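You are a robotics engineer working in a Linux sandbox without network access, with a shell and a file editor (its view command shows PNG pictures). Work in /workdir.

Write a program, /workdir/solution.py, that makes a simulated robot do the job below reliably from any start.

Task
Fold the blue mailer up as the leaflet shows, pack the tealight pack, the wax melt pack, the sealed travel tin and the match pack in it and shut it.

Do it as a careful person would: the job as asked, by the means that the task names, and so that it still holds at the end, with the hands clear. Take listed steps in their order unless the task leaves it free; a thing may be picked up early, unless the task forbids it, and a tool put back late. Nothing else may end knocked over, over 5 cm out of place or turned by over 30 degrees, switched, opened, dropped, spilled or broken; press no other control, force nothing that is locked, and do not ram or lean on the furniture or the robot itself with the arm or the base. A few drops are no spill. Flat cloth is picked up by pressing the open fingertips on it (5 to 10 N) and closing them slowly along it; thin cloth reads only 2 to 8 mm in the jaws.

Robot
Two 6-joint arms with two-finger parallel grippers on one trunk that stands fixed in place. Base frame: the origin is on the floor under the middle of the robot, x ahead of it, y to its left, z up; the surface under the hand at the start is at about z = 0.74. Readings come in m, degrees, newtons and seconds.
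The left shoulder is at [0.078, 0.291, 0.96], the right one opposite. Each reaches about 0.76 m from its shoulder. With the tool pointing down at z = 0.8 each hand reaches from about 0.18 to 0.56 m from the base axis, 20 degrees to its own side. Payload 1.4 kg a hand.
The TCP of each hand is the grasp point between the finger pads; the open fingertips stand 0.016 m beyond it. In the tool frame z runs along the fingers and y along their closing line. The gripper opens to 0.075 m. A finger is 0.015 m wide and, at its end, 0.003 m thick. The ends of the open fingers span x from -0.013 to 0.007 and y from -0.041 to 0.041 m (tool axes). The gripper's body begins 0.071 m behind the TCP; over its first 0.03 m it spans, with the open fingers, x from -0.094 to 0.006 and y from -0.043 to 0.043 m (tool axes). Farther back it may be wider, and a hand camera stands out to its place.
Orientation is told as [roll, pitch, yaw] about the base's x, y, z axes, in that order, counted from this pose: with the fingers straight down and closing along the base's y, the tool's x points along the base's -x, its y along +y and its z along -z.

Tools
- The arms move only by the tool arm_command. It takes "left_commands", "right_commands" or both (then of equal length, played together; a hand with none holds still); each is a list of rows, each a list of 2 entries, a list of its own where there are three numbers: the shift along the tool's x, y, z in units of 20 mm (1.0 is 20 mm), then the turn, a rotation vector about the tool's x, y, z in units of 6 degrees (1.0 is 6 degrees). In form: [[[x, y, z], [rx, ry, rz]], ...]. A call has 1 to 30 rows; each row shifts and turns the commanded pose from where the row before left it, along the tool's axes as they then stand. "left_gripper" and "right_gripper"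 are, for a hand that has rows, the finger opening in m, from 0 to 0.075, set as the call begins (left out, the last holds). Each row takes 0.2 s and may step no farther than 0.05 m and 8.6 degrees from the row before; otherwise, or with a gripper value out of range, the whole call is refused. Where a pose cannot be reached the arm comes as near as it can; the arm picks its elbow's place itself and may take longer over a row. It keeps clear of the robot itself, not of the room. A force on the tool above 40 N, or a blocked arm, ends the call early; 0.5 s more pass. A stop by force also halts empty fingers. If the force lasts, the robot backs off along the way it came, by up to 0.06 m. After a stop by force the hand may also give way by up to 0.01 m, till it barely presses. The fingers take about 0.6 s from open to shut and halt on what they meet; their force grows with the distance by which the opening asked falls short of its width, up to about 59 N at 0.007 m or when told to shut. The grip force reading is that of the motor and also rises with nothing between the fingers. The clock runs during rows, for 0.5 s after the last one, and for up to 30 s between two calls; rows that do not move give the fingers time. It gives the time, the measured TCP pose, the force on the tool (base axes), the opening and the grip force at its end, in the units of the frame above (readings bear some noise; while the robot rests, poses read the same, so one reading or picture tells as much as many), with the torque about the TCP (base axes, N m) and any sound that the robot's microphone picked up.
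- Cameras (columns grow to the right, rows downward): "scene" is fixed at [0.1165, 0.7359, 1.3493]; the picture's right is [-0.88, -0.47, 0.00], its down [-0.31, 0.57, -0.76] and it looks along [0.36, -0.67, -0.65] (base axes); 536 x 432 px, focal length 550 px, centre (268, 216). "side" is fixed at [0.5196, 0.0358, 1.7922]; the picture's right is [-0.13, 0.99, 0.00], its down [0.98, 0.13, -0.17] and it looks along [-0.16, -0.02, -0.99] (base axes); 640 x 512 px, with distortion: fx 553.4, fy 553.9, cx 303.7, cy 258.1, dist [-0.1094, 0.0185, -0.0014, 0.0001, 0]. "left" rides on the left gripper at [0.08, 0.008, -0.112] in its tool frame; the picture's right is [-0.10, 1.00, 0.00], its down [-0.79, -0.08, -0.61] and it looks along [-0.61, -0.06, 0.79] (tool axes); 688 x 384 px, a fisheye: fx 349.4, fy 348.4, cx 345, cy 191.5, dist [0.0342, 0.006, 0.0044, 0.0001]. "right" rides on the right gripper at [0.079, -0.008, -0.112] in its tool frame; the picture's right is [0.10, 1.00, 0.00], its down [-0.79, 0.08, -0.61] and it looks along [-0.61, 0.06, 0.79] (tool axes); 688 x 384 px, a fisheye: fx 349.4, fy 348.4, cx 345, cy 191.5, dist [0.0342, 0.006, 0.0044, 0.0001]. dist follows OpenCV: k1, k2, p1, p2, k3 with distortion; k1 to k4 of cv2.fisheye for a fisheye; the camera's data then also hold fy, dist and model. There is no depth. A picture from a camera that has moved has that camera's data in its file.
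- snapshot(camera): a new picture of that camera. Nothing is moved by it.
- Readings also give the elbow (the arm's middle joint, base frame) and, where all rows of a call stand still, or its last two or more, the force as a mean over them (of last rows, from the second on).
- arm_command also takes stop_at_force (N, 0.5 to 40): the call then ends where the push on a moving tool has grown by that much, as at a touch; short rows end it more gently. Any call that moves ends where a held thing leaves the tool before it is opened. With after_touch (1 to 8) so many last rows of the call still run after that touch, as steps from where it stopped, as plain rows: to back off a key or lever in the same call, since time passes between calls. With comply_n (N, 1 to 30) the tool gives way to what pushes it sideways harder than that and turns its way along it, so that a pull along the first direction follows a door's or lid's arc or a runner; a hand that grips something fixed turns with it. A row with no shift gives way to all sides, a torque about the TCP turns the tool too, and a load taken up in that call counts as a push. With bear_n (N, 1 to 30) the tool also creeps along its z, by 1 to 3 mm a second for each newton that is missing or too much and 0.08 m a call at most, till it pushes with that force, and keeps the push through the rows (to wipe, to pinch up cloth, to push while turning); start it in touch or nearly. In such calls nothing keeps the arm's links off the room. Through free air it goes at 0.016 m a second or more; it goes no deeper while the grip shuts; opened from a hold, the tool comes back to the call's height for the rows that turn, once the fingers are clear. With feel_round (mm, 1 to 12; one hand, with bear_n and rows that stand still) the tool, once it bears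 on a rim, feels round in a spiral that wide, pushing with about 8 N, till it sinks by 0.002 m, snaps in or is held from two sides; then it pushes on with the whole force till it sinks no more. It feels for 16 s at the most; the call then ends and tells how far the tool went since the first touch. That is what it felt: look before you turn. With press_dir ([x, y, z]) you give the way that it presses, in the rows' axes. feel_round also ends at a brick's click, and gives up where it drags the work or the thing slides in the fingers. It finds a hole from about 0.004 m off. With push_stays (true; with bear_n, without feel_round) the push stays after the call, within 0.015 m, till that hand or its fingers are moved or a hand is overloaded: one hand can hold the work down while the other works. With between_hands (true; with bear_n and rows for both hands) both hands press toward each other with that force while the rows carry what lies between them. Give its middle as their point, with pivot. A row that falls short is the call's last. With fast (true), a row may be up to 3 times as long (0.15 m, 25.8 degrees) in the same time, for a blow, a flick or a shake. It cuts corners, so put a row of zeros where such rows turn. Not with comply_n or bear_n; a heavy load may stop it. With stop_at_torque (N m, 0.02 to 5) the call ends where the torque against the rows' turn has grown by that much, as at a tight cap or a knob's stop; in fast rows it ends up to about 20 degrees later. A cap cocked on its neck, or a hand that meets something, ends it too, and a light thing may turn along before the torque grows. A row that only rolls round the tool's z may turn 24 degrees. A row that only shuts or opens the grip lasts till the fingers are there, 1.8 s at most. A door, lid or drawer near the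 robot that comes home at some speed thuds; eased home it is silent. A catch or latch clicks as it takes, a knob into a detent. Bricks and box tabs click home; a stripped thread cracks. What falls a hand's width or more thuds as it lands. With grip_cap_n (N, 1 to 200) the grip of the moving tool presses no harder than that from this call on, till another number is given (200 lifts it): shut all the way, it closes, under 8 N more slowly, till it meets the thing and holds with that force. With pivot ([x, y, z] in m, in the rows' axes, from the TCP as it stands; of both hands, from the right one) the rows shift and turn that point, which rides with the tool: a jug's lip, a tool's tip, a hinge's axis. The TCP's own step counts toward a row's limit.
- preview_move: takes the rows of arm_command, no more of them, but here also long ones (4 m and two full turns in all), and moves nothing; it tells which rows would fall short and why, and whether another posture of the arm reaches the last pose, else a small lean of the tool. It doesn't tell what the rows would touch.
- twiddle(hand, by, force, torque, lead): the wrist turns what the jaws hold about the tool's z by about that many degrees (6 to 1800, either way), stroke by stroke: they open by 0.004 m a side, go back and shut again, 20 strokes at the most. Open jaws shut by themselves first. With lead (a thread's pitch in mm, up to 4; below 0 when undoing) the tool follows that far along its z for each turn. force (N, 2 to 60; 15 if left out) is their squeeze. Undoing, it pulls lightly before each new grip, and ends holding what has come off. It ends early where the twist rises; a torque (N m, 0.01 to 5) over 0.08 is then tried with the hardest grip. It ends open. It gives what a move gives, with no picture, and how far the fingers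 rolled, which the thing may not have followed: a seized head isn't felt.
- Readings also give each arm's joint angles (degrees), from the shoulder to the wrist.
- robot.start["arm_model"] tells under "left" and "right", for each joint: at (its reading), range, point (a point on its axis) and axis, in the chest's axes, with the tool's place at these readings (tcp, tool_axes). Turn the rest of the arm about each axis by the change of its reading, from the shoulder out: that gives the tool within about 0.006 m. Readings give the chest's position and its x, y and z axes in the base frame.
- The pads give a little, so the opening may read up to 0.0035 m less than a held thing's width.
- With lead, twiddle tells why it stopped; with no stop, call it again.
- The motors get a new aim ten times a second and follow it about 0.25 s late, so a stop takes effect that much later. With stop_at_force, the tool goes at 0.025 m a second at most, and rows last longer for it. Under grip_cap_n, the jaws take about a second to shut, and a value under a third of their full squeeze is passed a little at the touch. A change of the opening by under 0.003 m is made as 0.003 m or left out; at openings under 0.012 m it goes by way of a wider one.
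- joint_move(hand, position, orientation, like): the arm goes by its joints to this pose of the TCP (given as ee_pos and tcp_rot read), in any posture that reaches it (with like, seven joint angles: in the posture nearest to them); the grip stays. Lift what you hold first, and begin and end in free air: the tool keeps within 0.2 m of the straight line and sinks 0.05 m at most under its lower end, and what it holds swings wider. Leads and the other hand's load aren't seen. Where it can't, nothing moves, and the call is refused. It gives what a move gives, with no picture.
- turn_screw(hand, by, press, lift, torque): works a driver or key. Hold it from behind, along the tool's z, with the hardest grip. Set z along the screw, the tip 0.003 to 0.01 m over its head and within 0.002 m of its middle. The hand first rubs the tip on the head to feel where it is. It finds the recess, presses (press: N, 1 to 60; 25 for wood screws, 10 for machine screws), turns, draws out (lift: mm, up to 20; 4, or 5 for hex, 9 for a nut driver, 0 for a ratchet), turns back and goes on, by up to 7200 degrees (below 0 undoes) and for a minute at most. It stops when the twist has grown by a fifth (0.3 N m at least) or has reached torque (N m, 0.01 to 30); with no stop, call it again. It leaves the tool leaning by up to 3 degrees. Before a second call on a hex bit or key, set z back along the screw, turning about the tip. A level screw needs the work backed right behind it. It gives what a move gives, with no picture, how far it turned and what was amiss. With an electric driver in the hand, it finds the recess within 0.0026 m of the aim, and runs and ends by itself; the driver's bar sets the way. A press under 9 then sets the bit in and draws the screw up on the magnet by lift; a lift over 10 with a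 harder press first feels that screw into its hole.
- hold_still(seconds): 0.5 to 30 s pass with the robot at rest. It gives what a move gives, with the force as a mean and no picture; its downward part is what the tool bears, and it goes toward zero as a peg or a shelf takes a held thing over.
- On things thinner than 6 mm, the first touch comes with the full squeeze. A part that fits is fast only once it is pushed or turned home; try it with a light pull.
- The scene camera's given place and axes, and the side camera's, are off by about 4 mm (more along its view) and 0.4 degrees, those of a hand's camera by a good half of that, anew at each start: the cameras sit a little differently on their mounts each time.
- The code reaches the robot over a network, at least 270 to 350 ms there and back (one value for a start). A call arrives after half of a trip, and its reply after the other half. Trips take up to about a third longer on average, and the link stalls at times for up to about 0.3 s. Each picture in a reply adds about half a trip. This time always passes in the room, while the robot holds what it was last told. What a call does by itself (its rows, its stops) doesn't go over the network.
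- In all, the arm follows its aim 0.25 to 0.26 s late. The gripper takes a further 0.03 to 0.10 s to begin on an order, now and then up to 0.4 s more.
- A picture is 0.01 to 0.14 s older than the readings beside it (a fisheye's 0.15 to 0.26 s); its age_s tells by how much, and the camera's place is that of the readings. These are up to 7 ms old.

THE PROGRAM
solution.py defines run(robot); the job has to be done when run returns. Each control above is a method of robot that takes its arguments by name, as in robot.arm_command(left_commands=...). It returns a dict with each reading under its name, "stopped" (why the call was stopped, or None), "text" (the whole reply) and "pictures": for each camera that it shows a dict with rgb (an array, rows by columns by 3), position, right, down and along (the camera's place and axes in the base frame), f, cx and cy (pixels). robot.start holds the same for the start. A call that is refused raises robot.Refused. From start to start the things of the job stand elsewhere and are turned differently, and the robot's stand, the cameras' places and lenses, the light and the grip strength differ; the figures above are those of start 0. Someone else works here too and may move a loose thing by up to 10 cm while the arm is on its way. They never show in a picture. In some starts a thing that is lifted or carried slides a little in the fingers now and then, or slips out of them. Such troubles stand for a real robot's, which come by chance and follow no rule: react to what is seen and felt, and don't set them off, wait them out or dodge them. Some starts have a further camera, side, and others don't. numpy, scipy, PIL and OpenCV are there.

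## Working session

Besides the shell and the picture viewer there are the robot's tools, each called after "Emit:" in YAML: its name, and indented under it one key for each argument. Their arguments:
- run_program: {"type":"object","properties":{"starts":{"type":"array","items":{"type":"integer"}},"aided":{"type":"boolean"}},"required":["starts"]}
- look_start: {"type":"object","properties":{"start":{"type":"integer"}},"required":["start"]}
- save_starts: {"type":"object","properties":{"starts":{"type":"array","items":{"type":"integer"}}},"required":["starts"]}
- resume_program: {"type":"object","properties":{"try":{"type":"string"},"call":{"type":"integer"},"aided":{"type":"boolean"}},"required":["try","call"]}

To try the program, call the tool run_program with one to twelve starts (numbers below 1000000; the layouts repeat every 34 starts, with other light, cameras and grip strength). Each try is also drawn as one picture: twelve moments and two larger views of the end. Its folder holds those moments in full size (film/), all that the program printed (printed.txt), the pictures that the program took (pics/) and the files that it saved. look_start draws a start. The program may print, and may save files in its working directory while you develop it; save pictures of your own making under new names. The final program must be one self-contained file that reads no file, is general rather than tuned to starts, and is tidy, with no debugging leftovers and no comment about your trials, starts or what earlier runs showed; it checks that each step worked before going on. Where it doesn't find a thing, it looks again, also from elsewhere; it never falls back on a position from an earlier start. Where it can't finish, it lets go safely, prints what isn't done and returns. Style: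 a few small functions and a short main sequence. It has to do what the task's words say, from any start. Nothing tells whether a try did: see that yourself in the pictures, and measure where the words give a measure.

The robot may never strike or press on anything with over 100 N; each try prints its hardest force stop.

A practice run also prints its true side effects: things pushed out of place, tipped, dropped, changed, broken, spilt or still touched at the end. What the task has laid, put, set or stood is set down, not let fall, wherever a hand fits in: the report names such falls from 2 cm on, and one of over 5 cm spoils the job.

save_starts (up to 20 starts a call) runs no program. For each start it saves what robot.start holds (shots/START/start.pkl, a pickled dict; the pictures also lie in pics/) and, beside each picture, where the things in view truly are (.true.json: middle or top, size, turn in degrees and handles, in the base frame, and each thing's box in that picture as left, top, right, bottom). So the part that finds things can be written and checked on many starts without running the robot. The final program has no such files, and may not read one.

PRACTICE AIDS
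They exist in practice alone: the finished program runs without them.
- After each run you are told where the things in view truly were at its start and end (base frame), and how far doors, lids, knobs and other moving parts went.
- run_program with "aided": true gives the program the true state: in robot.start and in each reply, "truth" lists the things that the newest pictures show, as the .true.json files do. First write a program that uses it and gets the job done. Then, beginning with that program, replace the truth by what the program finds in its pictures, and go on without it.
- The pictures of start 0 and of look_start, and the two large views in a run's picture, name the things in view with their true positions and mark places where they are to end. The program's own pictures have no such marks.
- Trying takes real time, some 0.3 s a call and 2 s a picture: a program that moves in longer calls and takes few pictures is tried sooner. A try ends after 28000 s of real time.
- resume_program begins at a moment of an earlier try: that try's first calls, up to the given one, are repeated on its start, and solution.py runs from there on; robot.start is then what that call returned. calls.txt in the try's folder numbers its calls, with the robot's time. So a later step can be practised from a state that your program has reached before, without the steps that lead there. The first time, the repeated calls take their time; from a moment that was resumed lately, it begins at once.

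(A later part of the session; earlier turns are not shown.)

```bash
cd /workdir; wc -l src/*.py; cat src/base.py src/fold.py
```

```text
   98 src/base.py
   56 src/blank.py
  126 src/dev.py
  235 src/fold.py
  162 src/items.py
  159 src/lid.py
   36 src/main.py
   65 src/pack.py
  242 src/rig.py
  261 src/see.py
  128 src/sides.py
  151 src/turn.py
  119 src/walls.py
 1838 total
import re

import numpy as np
import cv2
from scipy.optimize import least_squares
from scipy.spatial.transform import Rotation as Rot

DOWN = np.diag([-1.0, 1.0, -1.0])


def unit(v):
    v = np.asarray(v, float)
    return v / np.linalg.norm(v)


def turn(axis, degrees):
    return cv2.Rodrigues(unit(axis) * np.radians(degrees))[0]


def pose(p, R=np.eye(3)):
    T = np.eye(4)
    T[:3, :3], T[:3, 3] = R, p
    return T


def apply(T, P):
    return np.asarray(P, float) @ T[:3, :3].T + T[:3, 3]


def rpy(r, p, y):
    return Rot.from_euler('xyz', [r, p, y], degrees=True).as_matrix() @ DOWN


def rotvec(R):
    return Rot.from_matrix(R).as_rotvec()


def blend(A, B, s):
    w = rotvec(A[:3, :3].T @ B[:3, :3])
    return pose(A[:3, 3] + s * (B[:3, 3] - A[:3, 3]), A[:3, :3] @ Rot.from_rotvec(s * w).as_matrix())


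def apart(A, B):
    return np.linalg.norm(A[:3, 3] - B[:3, 3]), np.degrees(np.linalg.norm(rotvec(A[:3, :3].T @ B[:3, :3])))


class Kin:
    def __init__(self, model, chest):
        use = [0, 1, 3, 4, 5, 6]
        self.at = np.radians(np.array(model['at'])[use])
        self.lo, self.hi = np.radians(np.array(model['range'])[use]).T
        self.point = np.array(model['point'])[use] + chest
        self.axis = np.array([unit(a) for a in np.array(model['axis'])[use]])
        R = Rot.from_matrix(np.array(model['tool_axes']).T).as_matrix()
        self.tool = pose(np.array(model['tcp']) + chest, R)
        self.K = [np.cross(np.eye(3), a) for a in self.axis]

    def fk(self, q):
        R, t, pts, axes = np.eye(3), np.zeros(3), [], []
        for K, a, p, d in zip(self.K, self.axis, self.point, q - self.at):
            pts.append(R @ p + t)
            axes.append(R @ a)
            J = np.eye(3) + np.sin(d) * K + (1 - np.cos(d)) * K @ K
            t, R = t + R @ (p - J @ p), R @ J
        return pose(t, R) @ self.tool, np.array(pts), np.array(axes)

    def jac(self, q):
        T, pts, axes = self.fk(q)
        return T, np.vstack([np.cross(axes, T[:3, 3] - pts).T, axes.T])

    def ik(self, T, q=None):
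        q = self.at.copy() if q is None else q.copy()
        for _ in range(60):
            F, J = self.jac(q)
            e = np.r_[T[:3, 3] - F[:3, 3], cv2.Rodrigues(T[:3, :3] @ F[:3, :3].T)[0].ravel()]
            if np.abs(e).max() < 2e-5:
                return q, np.degrees(min((q - self.lo).min(), (self.hi - q).min()))
            d = J.T @ np.linalg.solve(J @ J.T + 1e-4 * np.eye(6), e)
            q = np.clip(q + d * min(1, 0.4 / np.abs(d).max()), self.lo - 0.7, self.hi + 0.7)
        return q, -99.0


def project(p, P):
    d = np.asarray(P, float) - np.asarray(p['position'])
    x, y, z = d @ np.asarray(p['right']), d @ np.asarray(p['down']), d @ np.asarray(p['along'])
    if p.get('model') == 'fisheye':
        r = np.hypot(x, y) + 1e-12
        t, k = np.arctan2(r, z), p['dist']
        t = t * (1 + k[0] * t ** 2 + k[1] * t ** 4 + k[2] * t ** 6 + k[3] * t ** 8)
        u, v = x / r * t, y / r * t
    else:
        u, v = x / z, y / z
        if 'dist' in p:
            k1, k2, p1, p2, k3 = p['dist']
            r2 = u * u + v * v
            g = 1 + k1 * r2 + k2 * r2 ** 2 + k3 * r2 ** 3
            u, v = u * g + 2 * p1 * u * v + p2 * (r2 + 2 * u * u), v * g + p1 * (r2 + 2 * v * v) + 2 * p2 * u * v
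    return np.stack([p['cx'] + p['f'] * u, p['cy'] + p.get('fy', p['f']) * v], -1)
from rig import *

X, Y, Z = np.eye(3)
SIGN = {'L': -1, 'R': 1}
OTHER = {'L': 'R', 'R': 'L'}
PARK = {'L': pose([0.28, 0.33, 0.93], DOWN), 'R': pose([0.28, -0.33, 0.93], DOWN)}
TIP = np.array([0.001, 0.0, 0.0153])
TRAVEL = dict(step=0.035, deg=8)
HAND_BOXES = np.array([((-28, -45, -4), (8, 45, 17)), ((-50, -53, -28), (8, 53, -4)), ((-72, -60, -50), (8, 60, -28)),
                       ((-94, -66, -200), (8, 66, -50)), ((0, -20, -138), (102, 20, -105))]) / 1000


def aim(spin=0, out=0, back=0):
    """A hand's axes in the mailer's frame: fingers down and closing along x, camera in front;
    then spun about z, and its body leant toward +y (back) and +x (out)."""
    return turn(Y, out) @ turn(X, -back) @ turn(Z, spin) @ np.array([[0, -1, 0], [-1, 0, 0], [0, 0, -1.0]])


def raised(T, mm):
    return pose(mm / 1000 * Z) @ T


class Arc:
    """The way of a fingertip that rides at a point of a panel while a crease turns."""

    def __init__(self, job, crease, point, axes, panel=None, pad=0, **bent):
        self.job, self.crease, self.point, self.axes, self.pad = job, crease, point, axes, pad
        self.panel, self.bent = panel or crease, bent

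    def at(self, angle):
        return self.job.on_panel(self.panel, self.point, **self.bent, **{self.crease: angle})

    def spoke(self, angle):
        return (self.at(angle) - self.at(angle + 180)) / 2

    def spot(self, angle, across=0.0, along=0.0, shift=(0, 0, 0)):
        force = across * unit(self.spoke(angle + 90)) - along * unit(self.spoke(angle))
        axes = self.axes(angle) if callable(self.axes) else self.axes
        return self.job.spot(self.at(angle) + shift, axes, self.pad, force)

    def felt(self, near):
        """The angle at which the fingertip stands, and how hard it turns the panel."""
        tip, force = self.job.feel(self.job.worker, self.pad)
        d = tip - self.at(near) + self.spoke(near)
        angle = near + np.degrees(np.arctan2(d @ self.spoke(near + 90), d @ self.spoke(near)))
        return angle, force @ unit(self.spoke(angle + 90))


class Job:
    """Two-handed work in the mailer's frame (mm), which may be mirrored in x."""

    def __init__(self, rig):
        self.rig, self.belief, self.holding, self.braced = rig, rig.belief, None, False
        self.items, self.room, self.latched, self.packed = {}, None, set(), set()
        self.sides('R')

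    def sides(self, worker, mirror=None):
        self.worker, self.helper, self.mirror = worker, OTHER[worker], mirror or SIGN[worker]

    def frame(self):
        return self.belief.place() @ np.diag([self.mirror, 1, 1, 1])

    def name(self, panel):
        """The panel's full name; of a pair, the one on the +x side."""
        return panel if panel in PANELS else panel + 'LR'[self.mirror > 0]

    def angle(self, panel):
        return self.belief.angles()[self.name(panel)]

    def expect(self, spread=3.0, **angles):
        for panel, angle in angles.items():
            self.belief.reset(self.name(panel), angle, spread)

    def doubt(self, spread, *panels):
        for panel in panels:
            self.belief.loosen(self.name(panel), spread)

    def on_panel(self, panel, point, **bent):
        angles = {**self.belief.angles(), **{self.name(k): v for k, v in bent.items()}}
        flip = np.array([self.mirror, 1, 1])
        return flip * apply(panel_pose(self.name(panel), angles), flip * point / 1000) * 1000

    def tip(self, pad):
        """A point of the fingertips in the tool's frame: pad is its offset along the closing line, or (toward the camera, that)."""
        x, y = pad if isinstance(pad, tuple) else (0, pad)
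        return TIP + np.array([x, self.mirror * y, 0]) / 1000

    def spot(self, point, axes, pad=0, force=(0, 0, 0)):
        """Pose, force and contact point of a hand whose fingertip is at point."""
        M = self.frame()
        P, R = apply(M, np.divide(point, 1000)), M[:3, :3] @ axes @ np.diag([1, self.mirror, 1])
        return pose(P - R @ self.tip(pad), R), M[:3, :3] @ force, P

    def feel(self, side, pad=0):
        """A fingertip's place and push."""
        hand, back = self.rig.hands[side], np.linalg.inv(self.frame())
        return apply(back @ hand.true(), self.tip(pad)) * 1000, back[:3, :3] @ hand.push()

    def lag(self, spot):
        """How far the working hand has stayed from a spot."""
        return apart(self.rig.hands[self.worker].true(), spot[0])[0] * 1000

    def help(self, spots, grip=None, **options):
        self.rig.move(**{self.helper: spots}, grip=None if grip is None else {self.helper: grip}, **options)

    def work(self, spots, grip=None, **options):
        """Moves the working hand, while a holding hand takes up its push."""
        paths = {self.worker: spots}
        if self.holding:
            T, press, P = self.holding
            if self.braced:
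                paths[self.helper] = [(T, press, P, -force, point) for _, force, point in spots]
            else:
                paths[self.helper] = [(T, press - 0.5 * F * (1, 1, 0) - np.linalg.norm([*F[:2], max(F[2], 0)]) * Z, P) for _, F, _ in spots]
        self.rig.move(**paths, grip=None if grip is None else {self.worker: grip}, **options)

    def hover(self, point, axes, grip):
        """Brings the helping hand to a point by the mailer, and follows if a look shows that to have moved."""
        for _ in range(3):
            goal = self.spot(point, axes)
            self.help([goal], grip=grip, **TRAVEL)
            self.look(0.006)
            if apart(goal[0], self.spot(point, axes)[0])[0] < 0.018:
                return

    def hold(self, point, axes, press=7, above=70):
        """Pins the mailer to the table with the helping hand's closed fingertips."""
        p = np.array([*point, 4.0])
        self.hover(p + above * Z, axes, 0)
        self.holding = self.spot(p, axes, force=-press * Z)
        self.help([self.spot(p + 10 * Z, axes), self.spot(p, axes), self.holding], step=0.012)

    def pinch(self, point, axes, above=60):
        """Takes the upright front wall from above with the helping hand."""
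        self.hover(np.add(point, above * Z), axes, 40)
        self.holding = self.spot(point, axes)
        self.help([self.holding], step=0.015)
        self.help([self.holding], grip=0, wait=3)
        self.expect(front=90)

    def bear(self, press):
        """Presses the pinched mailer down."""
        T, _, P = self.holding
        self.holding = T, -press * Z, P
        self.help([T, self.holding], step=0.012)

    def heel(self, degrees):
        """Lifts the pinched mailer's +x side, about the far end of its other side flap."""
        M, foot, R = self.frame(), -0.2 * X, turn(Y, -degrees)
        self.help([self.holding[0], M @ pose(foot - R @ foot, R) @ np.linalg.inv(M) @ self.holding[0]], step=0.012)

    def let_go(self, above=70, grip=None):
        T, self.holding, self.braced = self.holding[0], None, False
        if grip:
            self.help([T], step=0.012)
            self.help([T], grip=grip, wait=2)
        self.help([T, raised(T, above)], step=0.015)

    def sweep(self, arc, start, end, across, along=0.0, stride=20):
        """Turns a panel along an arc, pushing as hard as it proves to need."""
        aimed = reached = start
        for _ in range(int((end - start) / stride) + 14):
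            goal = min(end, aimed + stride, reached + stride + 5)
            self.work([arc.spot(a, across, along) for a in np.linspace(aimed, goal, 2 + int(abs(goal - aimed) / 15))[1:]], step=0.008)
            aimed = goal
            reached, felt = arc.felt(aimed)
            across = min(26, max(felt, across + 0.2 * np.radians(aimed - reached) * np.linalg.norm(arc.spoke(aimed))))
            self.expect(**{arc.crease: reached})
            if aimed == end and reached > end - 1.5:
                break
        if reached < end - 12:
            raise Failed('the %s does not fold' % arc.crease)

    def look(self, moved=0.003, cameras=('left', 'right', 'scene')):
        """Corrects the belief by pictures, and seeks farther if the mailer is not where it was thought to be."""
        views = [self.rig.view(camera) for camera in cameras]
        for hand in NAME.values():
            self.belief.loosen(hand, [0] * 6 + [0.001] * 3 + [0.003] * 3)
        belief, fits = self.belief, []
        before = belief.x, belief.cov
        for spread in (moved, 0.035, 0.015):
            belief.x, belief.cov = before[0].copy(), before[1].copy()
            if len(fits) == 2:
                place = find_mailer([view(belief.x) for _, view in views], belief.angles())
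                belief.reset('place', belief.get('place') if place is None else place, 0.001)
            belief.loosen('place', (spread, spread, min(8 * spread, 0.2)))
            matched = belief.update(views)
            fits.append((belief.agreement(views) - 0.03 * len(fits), belief.x, belief.cov))
            if not moved or (matched > 60 and fits[-1][0] > 0.88):
                break
        agreement, belief.x, belief.cov = max(fits, key=lambda fit: fit[0])
        if agreement < 0.7:
            raise Failed('the mailer does not look as it should')
        return views

    def clearances(self, poses):
        """How far an open hand keeps from the standing parts of the mailer, at each of the poses."""
        rim = carried(self.belief.frames()[RIM_PANEL], RIM_POINT)
        points = np.vstack([rim, (rim + [rim[RIM_PANEL == k].mean(0) for k in RIM_PANEL]) / 2])
        points = points[points[:, 2] > TABLE + 0.015]
        local = np.array([apply(np.linalg.inv(T), points) for T in poses])[:, :, None]
        return np.linalg.norm(local - np.clip(local, HAND_BOXES[:, 0], HAND_BOXES[:, 1]), axis=3).min((1, 2), initial=1.0)

    def way_round(self, side, T):
        """A hand's way to T through free air, which swings out to its own side where the mailer stands in between."""
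        def wide(A):
            return pose(-SIGN[side] * max(0, 0.28 + SIGN[side] * A[1, 3]) * Y) @ A

        def cost(way):
            poses = [blend(A, B, s) for A, B in zip([start] + way, way) for s in np.linspace(0, 1, 2 + int(apart(A, B)[0] / 0.015))]
            return np.sum(np.maximum(0, 0.04 - self.clearances(poses)) ** 2) + 2e-4 * len(way)
        start = self.rig.hands[side].true()
        return min(([T], [wide(start), T], [wide(T), T], [wide(start), wide(T), T]), key=cost)

    def fly(self, goals, grip=None):
        self.rig.move(**{side: self.way_round(side, T) for side, T in goals.items()}, grip=grip and dict.fromkeys(goals, grip), **TRAVEL)

    def park(self, sides='LR'):
        self.fly({side: PARK[side] for side in sides})

    def withdraw(self):
        """Lets go of everything, draws both hands back along their fingers and parks them."""
        self.holding, self.braced = None, False
        busy = [side for side in (self.worker, self.helper) if apart(self.rig.hands[side].read(), PARK[side])[0] > 0.06]
        for side in busy:
            hand = self.rig.hands[side]
            T = hand.read()
            back = T @ pose(-0.07 * Z)
            for path, grip in (([T], hand.opening()), ([T], hand.opening() + 18), ([back, raised(back, 60)], None)):
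                try:
                    self.rig.send({side: path}, grip=grip and {side: grip}, step=0.012, wait=2, grip_cap_n=200)
                except Failed:
                    pass
        for side in (self.worker, self.helper):
            self.rig.jump(side, PARK[side])
```

```bash
cd /workdir; cat src/walls.py src/main.py
```

```text
from turn import *


def crack_lid(job, push):
    """Lifts the flat lid by a finger's friction on the tuck flap's edge, till its crease keeps a slight bend."""
    arc = Arc(job, 'lid', (0, 283, 1), aim(-90, 0, 14), panel='tuck', pad=14, tuck=6)
    edge = np.array([0, 283.0, 0])
    job.work([job.spot(edge + (0, 12, 50), arc.axes, arc.pad)], grip=28, **TRAVEL)
    job.hold((0, 100), aim(-90, -5, -12))
    job.work([job.spot(edge + out * Y, arc.axes, arc.pad, (0, -inward, -down)) for out, inward, down in ((10, 0, 0), (9, 0, 4), (0, 1, 4), (0, push, 3))], step=0.008)
    job.work([arc.spot(a, min(a / 20, 1) * 1.2, push) for a in (6, 12, 18, 24, 30)], step=0.008, wait=1)
    job.work([arc.spot(18, 1, push - 1), arc.spot(8, 0, push / 2), arc.spot(6), arc.spot(6, shift=(0, 25, 10))], step=0.008)
    job.let_go(30)
    job.expect(5, lid=7, tuck=2)
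    job.look()


def lid_gapes(job):
    return job.on_panel('tuck', (0, 283, 0))[2] > 10


def push_back_wall(job):
    """Slides the closed fingers in under the lid and swings it up, then pushes the back wall itself over."""
    def axes(angle):
        return aim(-90, 0, np.interp(angle, (50, 100, 150), (62, 50, 35)))
    job.hold((0, -24), aim(-90, -5, -52), 9, above=30)
    rod, bend = aim(-90, 0, 45), job.angle('lid')
    job.work([job.spot((0, y, z), rod) for y, z in ((313, 28), (293, 3), (273, 3), (265, 33))], grip=0, step=0.015)
    way = [(10, 'tuck', 271, 10), (30, 'tuck', 271, 15), (50, 'tuck', 268, 18), (62, 'lid', 215, 15), (72, 'lid', 170, 10)]
    job.work([Arc(job, 'back', (0, y, -2), aim(-90, 0, 50), panel, lid=bend + give, tuck=3).spot(a, 120 / (y - 59)) for a, panel, y, give in way], step=0.015)
    by_lid, arc = Arc(job, 'back', (0, 160, -2), axes, 'lid', lid=bend + 9), Arc(job, 'back', (0, 105, -2), axes)
    job.sweep(by_lid, 72, 115, 1.5, stride=22)
    job.work([by_lid.spot(a) for a in (100, 80, 60, 40)] + [arc.spot(42)], step=0.015)
    job.sweep(arc, 42, 150, 1.5, stride=18)
    job.rig.pause(6)
    job.work([arc.spot(a, max(0, (a - 100) / 10)) for a in (135, 120, 100, 85)] + [job.spot((0, 200, 70), rod)], step=0.015)
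    job.let_go(30)
    job.help([job.spot((30, -190, 70), aim(-90, 0, -40))], **TRAVEL)
    job.expect(25, back=80)
    job.expect(8, lid=-5, bearL=-12, bearR=-12)
    job.look(0.006)


def lid_side(job):
    """The hand on whose side the lid lies while the mailer stands sideways."""
    return 'L' if np.cos(job.room.sideways[2]) > 0 else 'R'


def raise_back(job):
    job.sides(lid_side(job), -SIGN[lid_side(job)])
    for push in (7, 9, 6, 11):
        if not lid_gapes(job):
            crack_lid(job, push)
    if not lid_gapes(job):
        raise Failed('the lid does not lift')
    push_back_wall(job)
    if job.angle('back') < 60:
        raise Failed('the back wall does not stand')


def tipped(job, degrees, above=0):
    """A hand that straddles the tuck flap while the mailer is tipped about its back crease."""
    crease = np.array([0, 59.0, 0])
    point = crease + turn(X, -degrees) @ (job.on_panel('tuck', (0, 255, 1)) + above * Z - crease)
    return job.spot(point, turn(X, -degrees * 0.6) @ aim(-90, -40, 0))


def slip_under_front(job, rod):
    """Tips the mailer backward by its lid, lays the closed fingers under the front wall and lowers it onto them."""
    job.help([job.spot((0, 170, 260), aim(-90, -40, 10)), tipped(job, 0, 60)], grip=45, **TRAVEL)
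    job.help([tipped(job, a) for a in (0, 10, 20, 30, 40)], step=0.015)
    job.work([job.spot((68, y, z), rod) for y, z in ((-149, 43), (-129, 3), (-92, 3))], grip=0, deg=8)
    job.help([tipped(job, a) for a in (30, 20, 10, 6)] + [tipped(job, 6, 60)], step=0.015)
    job.help([job.spot((-40, 40, 265), aim(-90, -35, 0)), job.spot((-50, 0, 200), aim(-105, -25, -5))], grip=0, **TRAVEL)
    job.expect(10, front=20)
    job.doubt(8, 'back', 'lid')


def raise_front(job):
    job.sides(OTHER[lid_side(job)], -SIGN[lid_side(job)])
    rod = aim(-90, 0, -45)
    slip_under_front(job, rod)
    job.hold((-20, 22), aim(-105, -12, -6), 18, above=90)
    if job.angle('front') < 6:
        raise Failed('the finger is not under the front wall')
    arc = Arc(job, 'front', (68, -105, -2), lambda a: aim(-90, np.interp(a, (20, 80), (0, 16)), np.interp(a, (100, 150), (-45, -42))))
    job.sweep(arc, 20, 130, 5, stride=30)
    job.sweep(arc, 130, 147, 6, 2)
    job.work([arc.spot(a, max(0, (a - 100) / 10)) for a in (135, 120, 100, 85)] + [job.spot((60, -170, 70), rod)], step=0.015)
    job.let_go(90)
    job.expect(25, front=80)
    job.expect(8, fearL=-8, fearR=-8)
    job.look()
    if job.angle('front') < 60:
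        raise Failed('the front wall does not stand')


def carry(job, goal):
    """Drags the pinched mailer to a new place."""
    T, _, P = job.holding
    way = route(job, goal)
    moves = [lying(place) @ np.linalg.inv(job.belief.place()) for place in way]
    job.holding = moves[-1] @ T, np.zeros(3), apply(moves[-1], P)
    job.help([raised(move @ T, 8) for move in moves] + [job.holding], step=0.015)
    job.belief.reset('place', way[-1], (0.006, 0.006, 0.05))


def face_robot(job):
    """Sets the mailer in the middle with its front wall toward the robot, unless it stands so."""
    if (abs(route(job, NEARER)[-1] - job.belief.get('place')) < (0.015, 0.015, 0.05)).all():
        return
    job.park(job.worker)
    grasps = [((x, -58, 36 if job.packed else 25), aim(-90, out, back)) for x, out, back in ((-30, -20, 0), (-10, -8, 0), (-45, -30, 0), (-45, -30, 10), (0, 0, 0))]
    job.pinch(*next((g for g in grasps if job.rig.hands[job.helper].reaches(job.spot(*g)[0])), grasps[0]))
    carry(job, NEARER)
    job.let_go(60, grip=40)
    if not job.latched:
        job.expect(8, front=82)
    job.look()
from lid import *

STEPS = survey, lay_out, raise_back, raise_front, fold_ears, fold_sides, pack_items, fold_flaps, shut_lid


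def regain(job, before):
    """After a mishap: finds the mailer and the items anew, with the folds in doubt that were being worked on."""
    for name, angle in job.belief.angles().items():
        job.belief.loosen(name, 25 if abs(angle - before[name]) > 4 and name[-1] not in job.latched else 3)
    job.look(0.015, ('left', 'right', *job.rig.fixed))
    seek_items(job, [name for name in ITEMS if name not in job.packed])
    job.park()


def attempt(job, step, tries=4):
    """Does a step, and begins it anew where it has failed."""
    before = job.belief.angles()
    for k in range(tries):
        try:
            if k and job.room:
                regain(job, before)
            return step(job)
        except (Failed, job.rig.robot.Refused):
            job.withdraw()
            if k == tries - 1:
                raise


def run(robot):
    job = Job(Rig(robot))
    for k, step in enumerate(STEPS):
        try:
            attempt(job, step)
        except (Failed, robot.Refused) as why:
            print('Stopped: %s. Not done: %s.' % (why, ', '.join(s.__name__.replace('_', ' ') for s in STEPS[k:])))
            return
```

```bash
cd /workdir; cat src/rig.py src/sides.py
```

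```text
from see import *

SPRING = np.array([80, 80, 80, 10, 10, 10.0])
FLEX = np.array([0.31, 0.07, 0.03, 0.04, 0.1, 0.11])
APEX = np.array([[0.007, -0.0385, 0.0133], [0.007, 0.0385, 0.0133]])
HULL = np.array([(x, y, z) for x in (-94, 7) for y in (-45, 45) for z in (-71, -100)] + [(x, y, z) for x in (70, 102) for y in (-20, 20) for z in (-105, -135)]) / 1000
FINGER = np.array([(x, y, z) for z, slant, thick in ((17, -7, 3), (-30, -52, 17), (-75, -94, 32)) for x in (slant, 8) for y in (-1, thick)])
NAME = {'L': 'left', 'R': 'right'}
FOLDS = list(PANELS)[1:]


class Failed(Exception):
    """A step has not worked."""


class Belief:
    """A Gaussian over the arms' and cameras' errors, the mailer's place and its fold angles."""
    ARM = [0.05] * 6 + [0.004] * 3 + [0.008] * 3
    CAMERA = [0.004, 0.004, 0.007] + [0.007] * 3
    PARTS = dict(place=[0.02, 0.02, 0.1], **{name: [0.05] for name in FOLDS},
                 left=ARM, right=ARM, scene=CAMERA, side=CAMERA, jitter=[0.0006] * 3 + [0.002] * 3)
    COARSE = np.array([0.005, 0.005, 0.04] + [3.5] * len(FOLDS) + [0.03] * 42)

    def __init__(self):
        ends = np.cumsum([len(v) for v in self.PARTS.values()])
        self.index = {k: np.arange(e - len(v), e) for (k, v), e in zip(self.PARTS.items(), ends)}
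        self.x = np.zeros(ends[-1])
        self.cov = np.diag(np.concatenate(list(self.PARTS.values())) ** 2)

    def get(self, name, x=None):
        return (self.x if x is None else x)[self.index[name]]

    def reset(self, name, value, spread):
        i = self.index[name]
        self.x[i], self.cov[i], self.cov[:, i] = value, 0, 0
        self.cov[i, i] = np.square(spread)

    def loosen(self, name, spread):
        i = self.index[name]
        self.cov[i, i] += np.square(spread)

    def place(self, x=None):
        return lying(self.get('place', x))

    def angles(self, x=None):
        return {name: float(self.get(name, x)[0]) for name in FOLDS}

    def frames(self, x=None):
        return frames_of(self.place(x), self.angles(x))

    def settle(self, views, free, spread):
        """A coarse fit, by silhouettes, of what is too uncertain for its edges to be found."""
        maps, steps = [card_map(view(self.x)) for _, view in views], np.eye(len(self.x))[free] * spread

        def score(z):
            x = self.x + z @ steps
            frames = self.frames(x)
            return sum(cover(view(x), shown, frames) for (_, view), shown in zip(views, maps)) / 40 - z @ z / 2
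        z = np.zeros(len(free))
        for way in np.eye(len(free)):
            z = max((z + way * v for v in np.linspace(-3, 3, 13)), key=score)
        return self.x + climb(score, z, np.full(len(free), 0.4), 2)[1] @ steps

    def update(self, views, reaches=(14, 8, 4, 2)):
        """Fits the belief to views: (camera, function from the state to the posed picture). Gives the count of matched edge points."""
        self.reset('jitter', 0, self.PARTS['jitter'])
        sigma = np.sqrt(np.diag(self.cov))
        parts = {camera for camera, _ in views} | {'jitter', 'place'} | {f for f in FOLDS if sigma[self.index[f]] > 0.1}
        active = np.sort(np.concatenate([self.index[k] for k in parts]))
        prior = np.linalg.inv(self.cov / np.outer(sigma, sigma))
        alone = sigma / np.sqrt(np.diag(prior))
        free = active[alone[active] > self.COARSE[active]]
        x = self.settle(views, free, alone) if len(free) else self.x.copy()
        for reach in reaches:
            frames = self.frames(x)
            found = [(view, find_edges(view(x), frames, reach)) for _, view in views]
            found = [(view, e) for view, e in found if e]
            if not found:
                return 0

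            def misfit(x):
                frames = self.frames(x)
                return np.concatenate([edge_misfit(view(x), frames, e) for view, e in found])
            r0, x0 = misfit(x), x.copy()
            J = np.zeros((len(r0), len(x)))
            for i in active:
                J[:, i] = (misfit(x + np.eye(len(x))[i] * sigma[i] * 0.01) - r0) * 100
            for scale in np.geomspace(reach / 2, max(0.5, reach / 8), 8):
                r = r0 + J @ ((x - x0) / sigma)
                w = 0.25 / (1 + (r / scale) ** 2) ** 2 / max(1, scale) ** 2
                H = J.T @ (J * w[:, None]) + prior
                x = x - sigma * np.linalg.solve(H, J.T @ (w * r) + prior @ ((x - self.x) / sigma))
        self.x, self.cov = x, np.linalg.inv(H) * np.outer(sigma, sigma)
        return int((abs(misfit(x)) < 1.2).sum())

    def agreement(self, views):
        """The share of the mailer's silhouette that shows blue, less the share that shows the table."""
        pics, frames = [view(self.x) for _, view in views], self.frames()
        maps = [card_map(pic) for pic in pics]
        return sum(cover(p, m, frames) for p, m in zip(pics, maps)) / (sum(cover(p, abs(m), frames) for p, m in zip(pics, maps)) + 1)


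class Hand:
    """One arm: turns true poses and forces into commands, and readings into true poses and forces."""

    def __init__(self, rig, side):
        start = rig.robot.start
        self.rig, self.name = rig, NAME[side]
        self.kin = Kin(start['arm_model'][self.name], np.array(start['chest position']))
        self.cmd = self.read()
        self.mount = np.linalg.inv(self.cmd) @ camera_pose(start['pictures'][self.name])
        self.shift = np.zeros(3)

    def reading(self, key):
        return self.rig.last[self.name + '_' + key]

    def opening(self):
        return self.reading('grip_width') * 1000

    def read(self):
        return pose(self.reading('ee_pos'), rpy(*self.reading('tcp_rot')))

    def solve(self, T):
        q, room = self.kin.ik(T, np.radians(self.reading('joint angles'))[[0, 1, 3, 4, 5, 6]])
        if room < -20 and apart(self.kin.fk(q)[0], T)[0] > 0.004:
            raise Failed('the %s hand cannot reach that far' % self.name)
        return q

    def reaches(self, T):
        """Whether the arm can stand at T, with some room to its joints' ends and to the robot's body."""
        hull = apply(T, HULL)
        return ((hull[:, 0] > 0.175) | (hull[:, 2] > 0.888)).all() and self.kin.ik(T)[1] > 8

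    def bent(self, read):
        q = self.solve(read)
        return q + FLEX * (q - self.solve(self.cmd))

    def corrected(self, q, x=None):
        e = self.rig.belief.get(self.name, x)
        T = self.kin.fk(q + e[:6])[0]
        return pose(T[:3, 3] + e[6:9], cv2.Rodrigues(e[9:])[0] @ T[:3, :3])

    def true(self):
        return self.corrected(self.bent(self.read()))

    def command(self, T, *loads):
        """The command under which the tool stands at T while it exerts the loads: force, point, force, point ..."""
        e = self.rig.belief.get(self.name)
        q = self.solve(pose(T[:3, 3] - e[6:9], cv2.Rodrigues(-e[9:])[0] @ T[:3, :3]))
        wrench = sum((np.r_[force, np.cross(point - T[:3, 3], force)] for force, point in zip(loads[::2], loads[1::2])), np.zeros(6))
        sprung = self.kin.jac(q)[1].T @ wrench / SPRING
        sprung /= max(1, np.degrees(abs(sprung).max()) / 13)
        return self.kin.fk(q - e[:6] + (1 + FLEX) * sprung)[0]

    def push(self):
        """The force that the fingertips exert, from how far the joints are sprung."""
        q = self.solve(self.read())
        T, J = self.kin.jac(q)
        A = J[:3].T + np.cross(J[3:].T, T[:3, :3] @ [0, 0, 0.015])
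        return np.linalg.lstsq(A / SPRING[:, None], self.solve(self.cmd) - q, rcond=None)[0]

    def view(self, pic):
        q = self.bent(camera_pose(pic) @ np.linalg.inv(self.mount))
        belief, mount = self.rig.belief, pose(-self.shift) @ self.mount
        pic = dict(pic, fingers=[project(posed(pic, mount), (FINGER + (0, self.opening() / 2, 0)) * (1, s, 1) / 1000) for s in (-1, 1)])
        return lambda x: posed(pic, self.corrected(q, x) @ twist(belief.get('jitter', x)) @ mount)

    def tip_shift(self, pic):
        """Where the open fingertips stand in the hand camera's picture, as a shift of the tool."""
        pic = posed(pic, self.mount)
        tips = [find_tip(pic, uv) for uv in project(pic, APEX)]
        if any(t is None for t in tips):
            return None
        fit = least_squares(lambda m: (project(pic, APEX + m / 1000) - tips).ravel(), np.zeros(3))
        return fit.x / 1000 if abs(fit.fun).max() < 1.5 else None


class Rig:
    """Both arms and the cameras."""

    def __init__(self, robot):
        self.robot, self.last, self.belief, self.clicks = robot, robot.start, Belief(), 0
        self.hands = {side: Hand(self, side) for side in 'LR'}
        self.fixed = [camera for camera in ('scene', 'side') if camera in robot.start['pictures']]

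    def play(self, ways, grip, options):
        """One call along commanded poses. If card or an item slips from the jaws, it goes on from there."""
        call = dict(options)
        for side, way in ways.items():
            steps = [np.linalg.inv(A) @ B for A, B in zip([self.hands[side].cmd] + way, way)]
            call[NAME[side] + '_commands'] = [[(D[:3, 3] / 0.02).tolist(), (np.degrees(rotvec(D[:3, :3])) / 6).tolist()] for D in steps]
            if side in grip:
                call[NAME[side] + '_gripper'] = float(np.clip(grip[side] / 1000, 0, 0.075))
        self.last = self.robot.arm_command(**call)
        stopped = self.last['stopped']
        self.clicks += sum(line.count('click') for line in self.last['text'].split('\n') if line.startswith('heard'))
        for side, way in ways.items():
            self.hands[side].cmd = self.hands[side].read() if stopped else way[-1]
        if stopped and 'left the tool' in stopped:
            row = int(re.search(r'\d+', stopped).group())
            self.send({side: way[row - 1:] for side, way in ways.items()}, grip=grip)
        elif stopped or 'out of reach' in self.last['text']:
            raise Failed(stopped or 'a hand could not get to its place')

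    def send(self, paths, step=0.02, deg=6.0, grip=None, wait=0, **options):
        """Plays the commanded poses of both hands together, in rows of at most step and deg; grip is in mm."""
        grip = grip or {}
        paths = {h: [self.hands[h].cmd] + paths.get(h, []) for h in {*paths, *grip}}
        n = max(2, *map(len, paths.values()))
        paths = {h: p + p[-1:] * (n - len(p)) for h, p in paths.items()}
        ways = {h: [] for h in paths}
        for i in range(1, n):
            gaps = [apart(p[i - 1], p[i]) for p in paths.values()]
            k = max(1, *(int(np.ceil(max(d / step, a / deg) - 1e-6)) for d, a in gaps))
            for h, p in paths.items():
                ways[h] += [blend(p[i - 1], p[i], (j + 1) / k) for j in range(k)]
        ways = {h: w + w[-1:] * wait for h, w in ways.items()}
        for first in range(0, max(map(len, ways.values())), 30):
            self.play({h: way[first:first + 30] for h, way in ways.items()}, grip, options)

    def move(self, **options):
        """Moves the hands (L=, R=) through true poses; a tuple adds the force to push with there."""
        paths = {h: options.pop(h) for h in 'LR' if h in options}
        paths = {h: p if isinstance(p, list) else [p] for h, p in paths.items()}
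        self.send({h: [self.hands[h].command(*(a if isinstance(a, tuple) else (a,))) for a in p] for h, p in paths.items()}, **options)

    def pause(self, seconds):
        self.last = self.robot.hold_still(seconds=seconds)

    def jump(self, side, T):
        """Goes to T by the joints, which also puts an end to any doubt about the commanded pose."""
        hand = self.hands[side]
        angles = Rot.from_matrix(T[:3, :3] @ DOWN).as_euler('xyz', degrees=True)
        self.last = self.robot.joint_move(hand=hand.name, position=T[:3, 3].tolist(), orientation=angles.tolist())
        hand.cmd = hand.read() if self.last['stopped'] else T

    def view(self, camera):
        pic = self.robot.snapshot(camera=camera)['pictures'][camera]
        for hand in self.hands.values():
            if hand.name == camera:
                return camera, hand.view(pic)
        return camera, lambda x: posed(pic, camera_pose(pic) @ twist(self.belief.get(camera, x)))
from walls import *

GRASP = (-50, -58, 25), aim(-90, -30, 0)


def stand_by(job, side):
    s = 1 if side == job.worker else -1
    job.rig.move(**{side: job.spot((170 * s, -40, 110), aim(60 * s, 30 * s, 0))}, **TRAVEL)


def hand_over(job, worker):
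    """Sets one hand to work, while the other holds the mailer down by its front wall."""
    if job.holding and job.worker == worker:
        return
    if job.holding:
        job.let_go(70, grip=40)
    job.sides(worker)
    stand_by(job, worker)
    job.pinch(*GRASP)
    job.bear(10)


def fold_ear(job, ear):
    if ear == 'fear':
        arc, start, end = Arc(job, ear, (132, -72, -5), aim(90, 32, 0)), -25, 158
    else:
        knots, leans = (-20, 10, 40, 55, 70, 85, 100), ((-10, 0, 5, 28, 55, 85, 90), (47, 47, 43, 34, 32, 32, 36), (-10, -15, -32, -38, -35, -22, -20))
        arc, start, end = Arc(job, ear, (134, 74, -5), lambda a: aim(*(np.interp(a, knots, v) for v in leans)), back=86), -50, 170
    job.work([arc.spot(start, shift=(45, 0, 50)), arc.spot(start)], grip=0, **TRAVEL)
    job.sweep(arc, start, 145, 1.2, stride=60)
    job.work([arc.spot(end, 2.5)], step=0.008)
    job.rig.pause(2.5)
    job.work([arc.spot(a) for a in (120, 90, 60)] + [arc.spot(60, shift=(45, 0, 50))], step=0.02)
    job.expect(25, **{ear: 92})
    job.doubt(8, 'wing')
    job.look()


def fold_ears(job):
    face_robot(job)
    for worker in (job.worker, job.helper):
        for ear in ('bear', 'fear'):
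            for _ in range(2):
                if job.belief.angles()[ear + worker] < 55:
                    hand_over(job, worker)
                    fold_ear(job, ear)
            if job.belief.angles()[ear + worker] < 55:
                raise Failed('an ear does not stay in')


def right_back(job):
    """Stands the back wall upright, with the open jaws astride the wing's root."""
    def jaws(x, y, push=0.0):
        return job.spot((x, y, 80), turn(X, -10) @ aim(92, 56, 0), (0, -37.5), -push * Y)
    astride = job.on_panel('wing', (98, 165, 0))[1] + 35
    job.work([jaws(150, astride), jaws(98, astride)], grip=75, **TRAVEL)
    job.work([jaws(98, 78), jaws(98, job.on_panel('wing', (98, 140, -1), back=92)[1], 1.5)], step=0.008, wait=4)
    job.work([jaws(98, 85), jaws(160, 85)], step=0.015)
    job.expect(4, back=86)
    job.doubt(4, 'lid')
    job.look()


def side_spot(job, x, z, lean, pad=0, force=(0, 0)):
    return job.spot((x, -15, z), aim(0, lean, np.interp(lean, (0, 30, 45), (-28, -25, 0))), pad, (force[0], 0, force[1]))


def roll_side(job):
    """Lifts a side flap from below, and rolls it over the ears between the open jaws."""
    def under(outer, roll, reach, lean, pad, force):
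        return side_spot(job, *job.on_panel('inner', (reach, 0, -2), outer=outer, top=roll, inner=roll)[::2], lean, pad, force)
    job.work([side_spot(job, 265, 50, 45)], grip=0, **TRAVEL)
    job.heel(12)
    job.rig.move(**{job.worker: [side_spot(job, x, 10, 45) for x in (240, 185)]})
    job.bear(16)
    job.work([under(20, 4, 192, 45, 0, (-2, 1.5)), under(40, 7, 192, 45, 0, (-2, 1.5))], step=0.015)
    job.expect(8, outer=40, top=8, inner=7)
    job.look(0.005)
    stages = (55, 10, 194, 42, (-2, 1)), (80, 14, 194, 35, (-2, 0)), (90, 25, 192, 30, (-2, -1)), (90, 37, 190, 28, (-1, -2))
    way = [under(*stage, 23, force) for *stage, force in stages]
    job.work(way, grip=46, step=0.015)
    job.expect(8, outer=85, top=30, inner=30)
    if job.lag(way[-1]) > 24:
        raise Failed('a side flap does not roll over')
    job.work([side_spot(job, *stage, 23, (0, -3)) for stage in ((55, 63, 28), (53, 50, 15), (52, 38, 5), (52, 30, 0))], step=0.008)
    job.expect(8, outer=90, top=68, inner=100)


def latch_side(job):
    """Squeezes the double wall shut and pushes it down till its tabs click into the base. Tells whether they did."""
    clicks = job.rig.clicks
    job.work([side_spot(job, 79, 24, 0, 0, (0, -2))], grip=32, step=0.004)
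    job.work([side_spot(job, 80, 14, 0, 0, (0, -4))], step=0.006)
    job.work([side_spot(job, 88, 12, 0)], grip=0, wait=4)
    for opening, down in ((7, 18), (8, 18), (8, 22), (9, 22), (6, 26)):
        if job.rig.clicks < clicks + 2:
            job.work([side_spot(job, 90, 14, 0)], grip=14, wait=1)
            job.work([side_spot(job, 90, 14, 0)], grip=opening, wait=2)
            job.work([side_spot(job, 90, 12, 0, 0, (0, -down))], step=0.008, wait=1)
            job.work([side_spot(job, 90, 12, 0)], step=0.008)
    job.work([side_spot(job, 90, 12, 0)], grip=35, wait=2)
    job.work([side_spot(job, 90, 80, 0), side_spot(job, 120, 110, 10)])
    return job.rig.clicks >= clicks + 2


def fold_sides(job):
    for worker in (job.worker, job.helper):
        if worker in job.latched:
            continue
        hand_over(job, worker)
        if not job.latched:
            carry(job, FACING)
            job.bear(10)
            job.look()
            right_back(job)
        if job.angle('top') + job.angle('inner') < 150:
            roll_side(job)
        else:
            job.work([side_spot(job, 75, z, 0) for z in (90, 45)], grip=46, step=0.015)
        if not latch_side(job):
            raise Failed('a side wall does not click home')
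        job.latched.add(worker)
        job.expect(1, outer=90, top=80, inner=99, fear=90, bear=90, front=90, back=89)
        job.look()
    if job.holding:
        carry(job, NEARER)
        job.let_go(70, grip=40)
        job.look()
```

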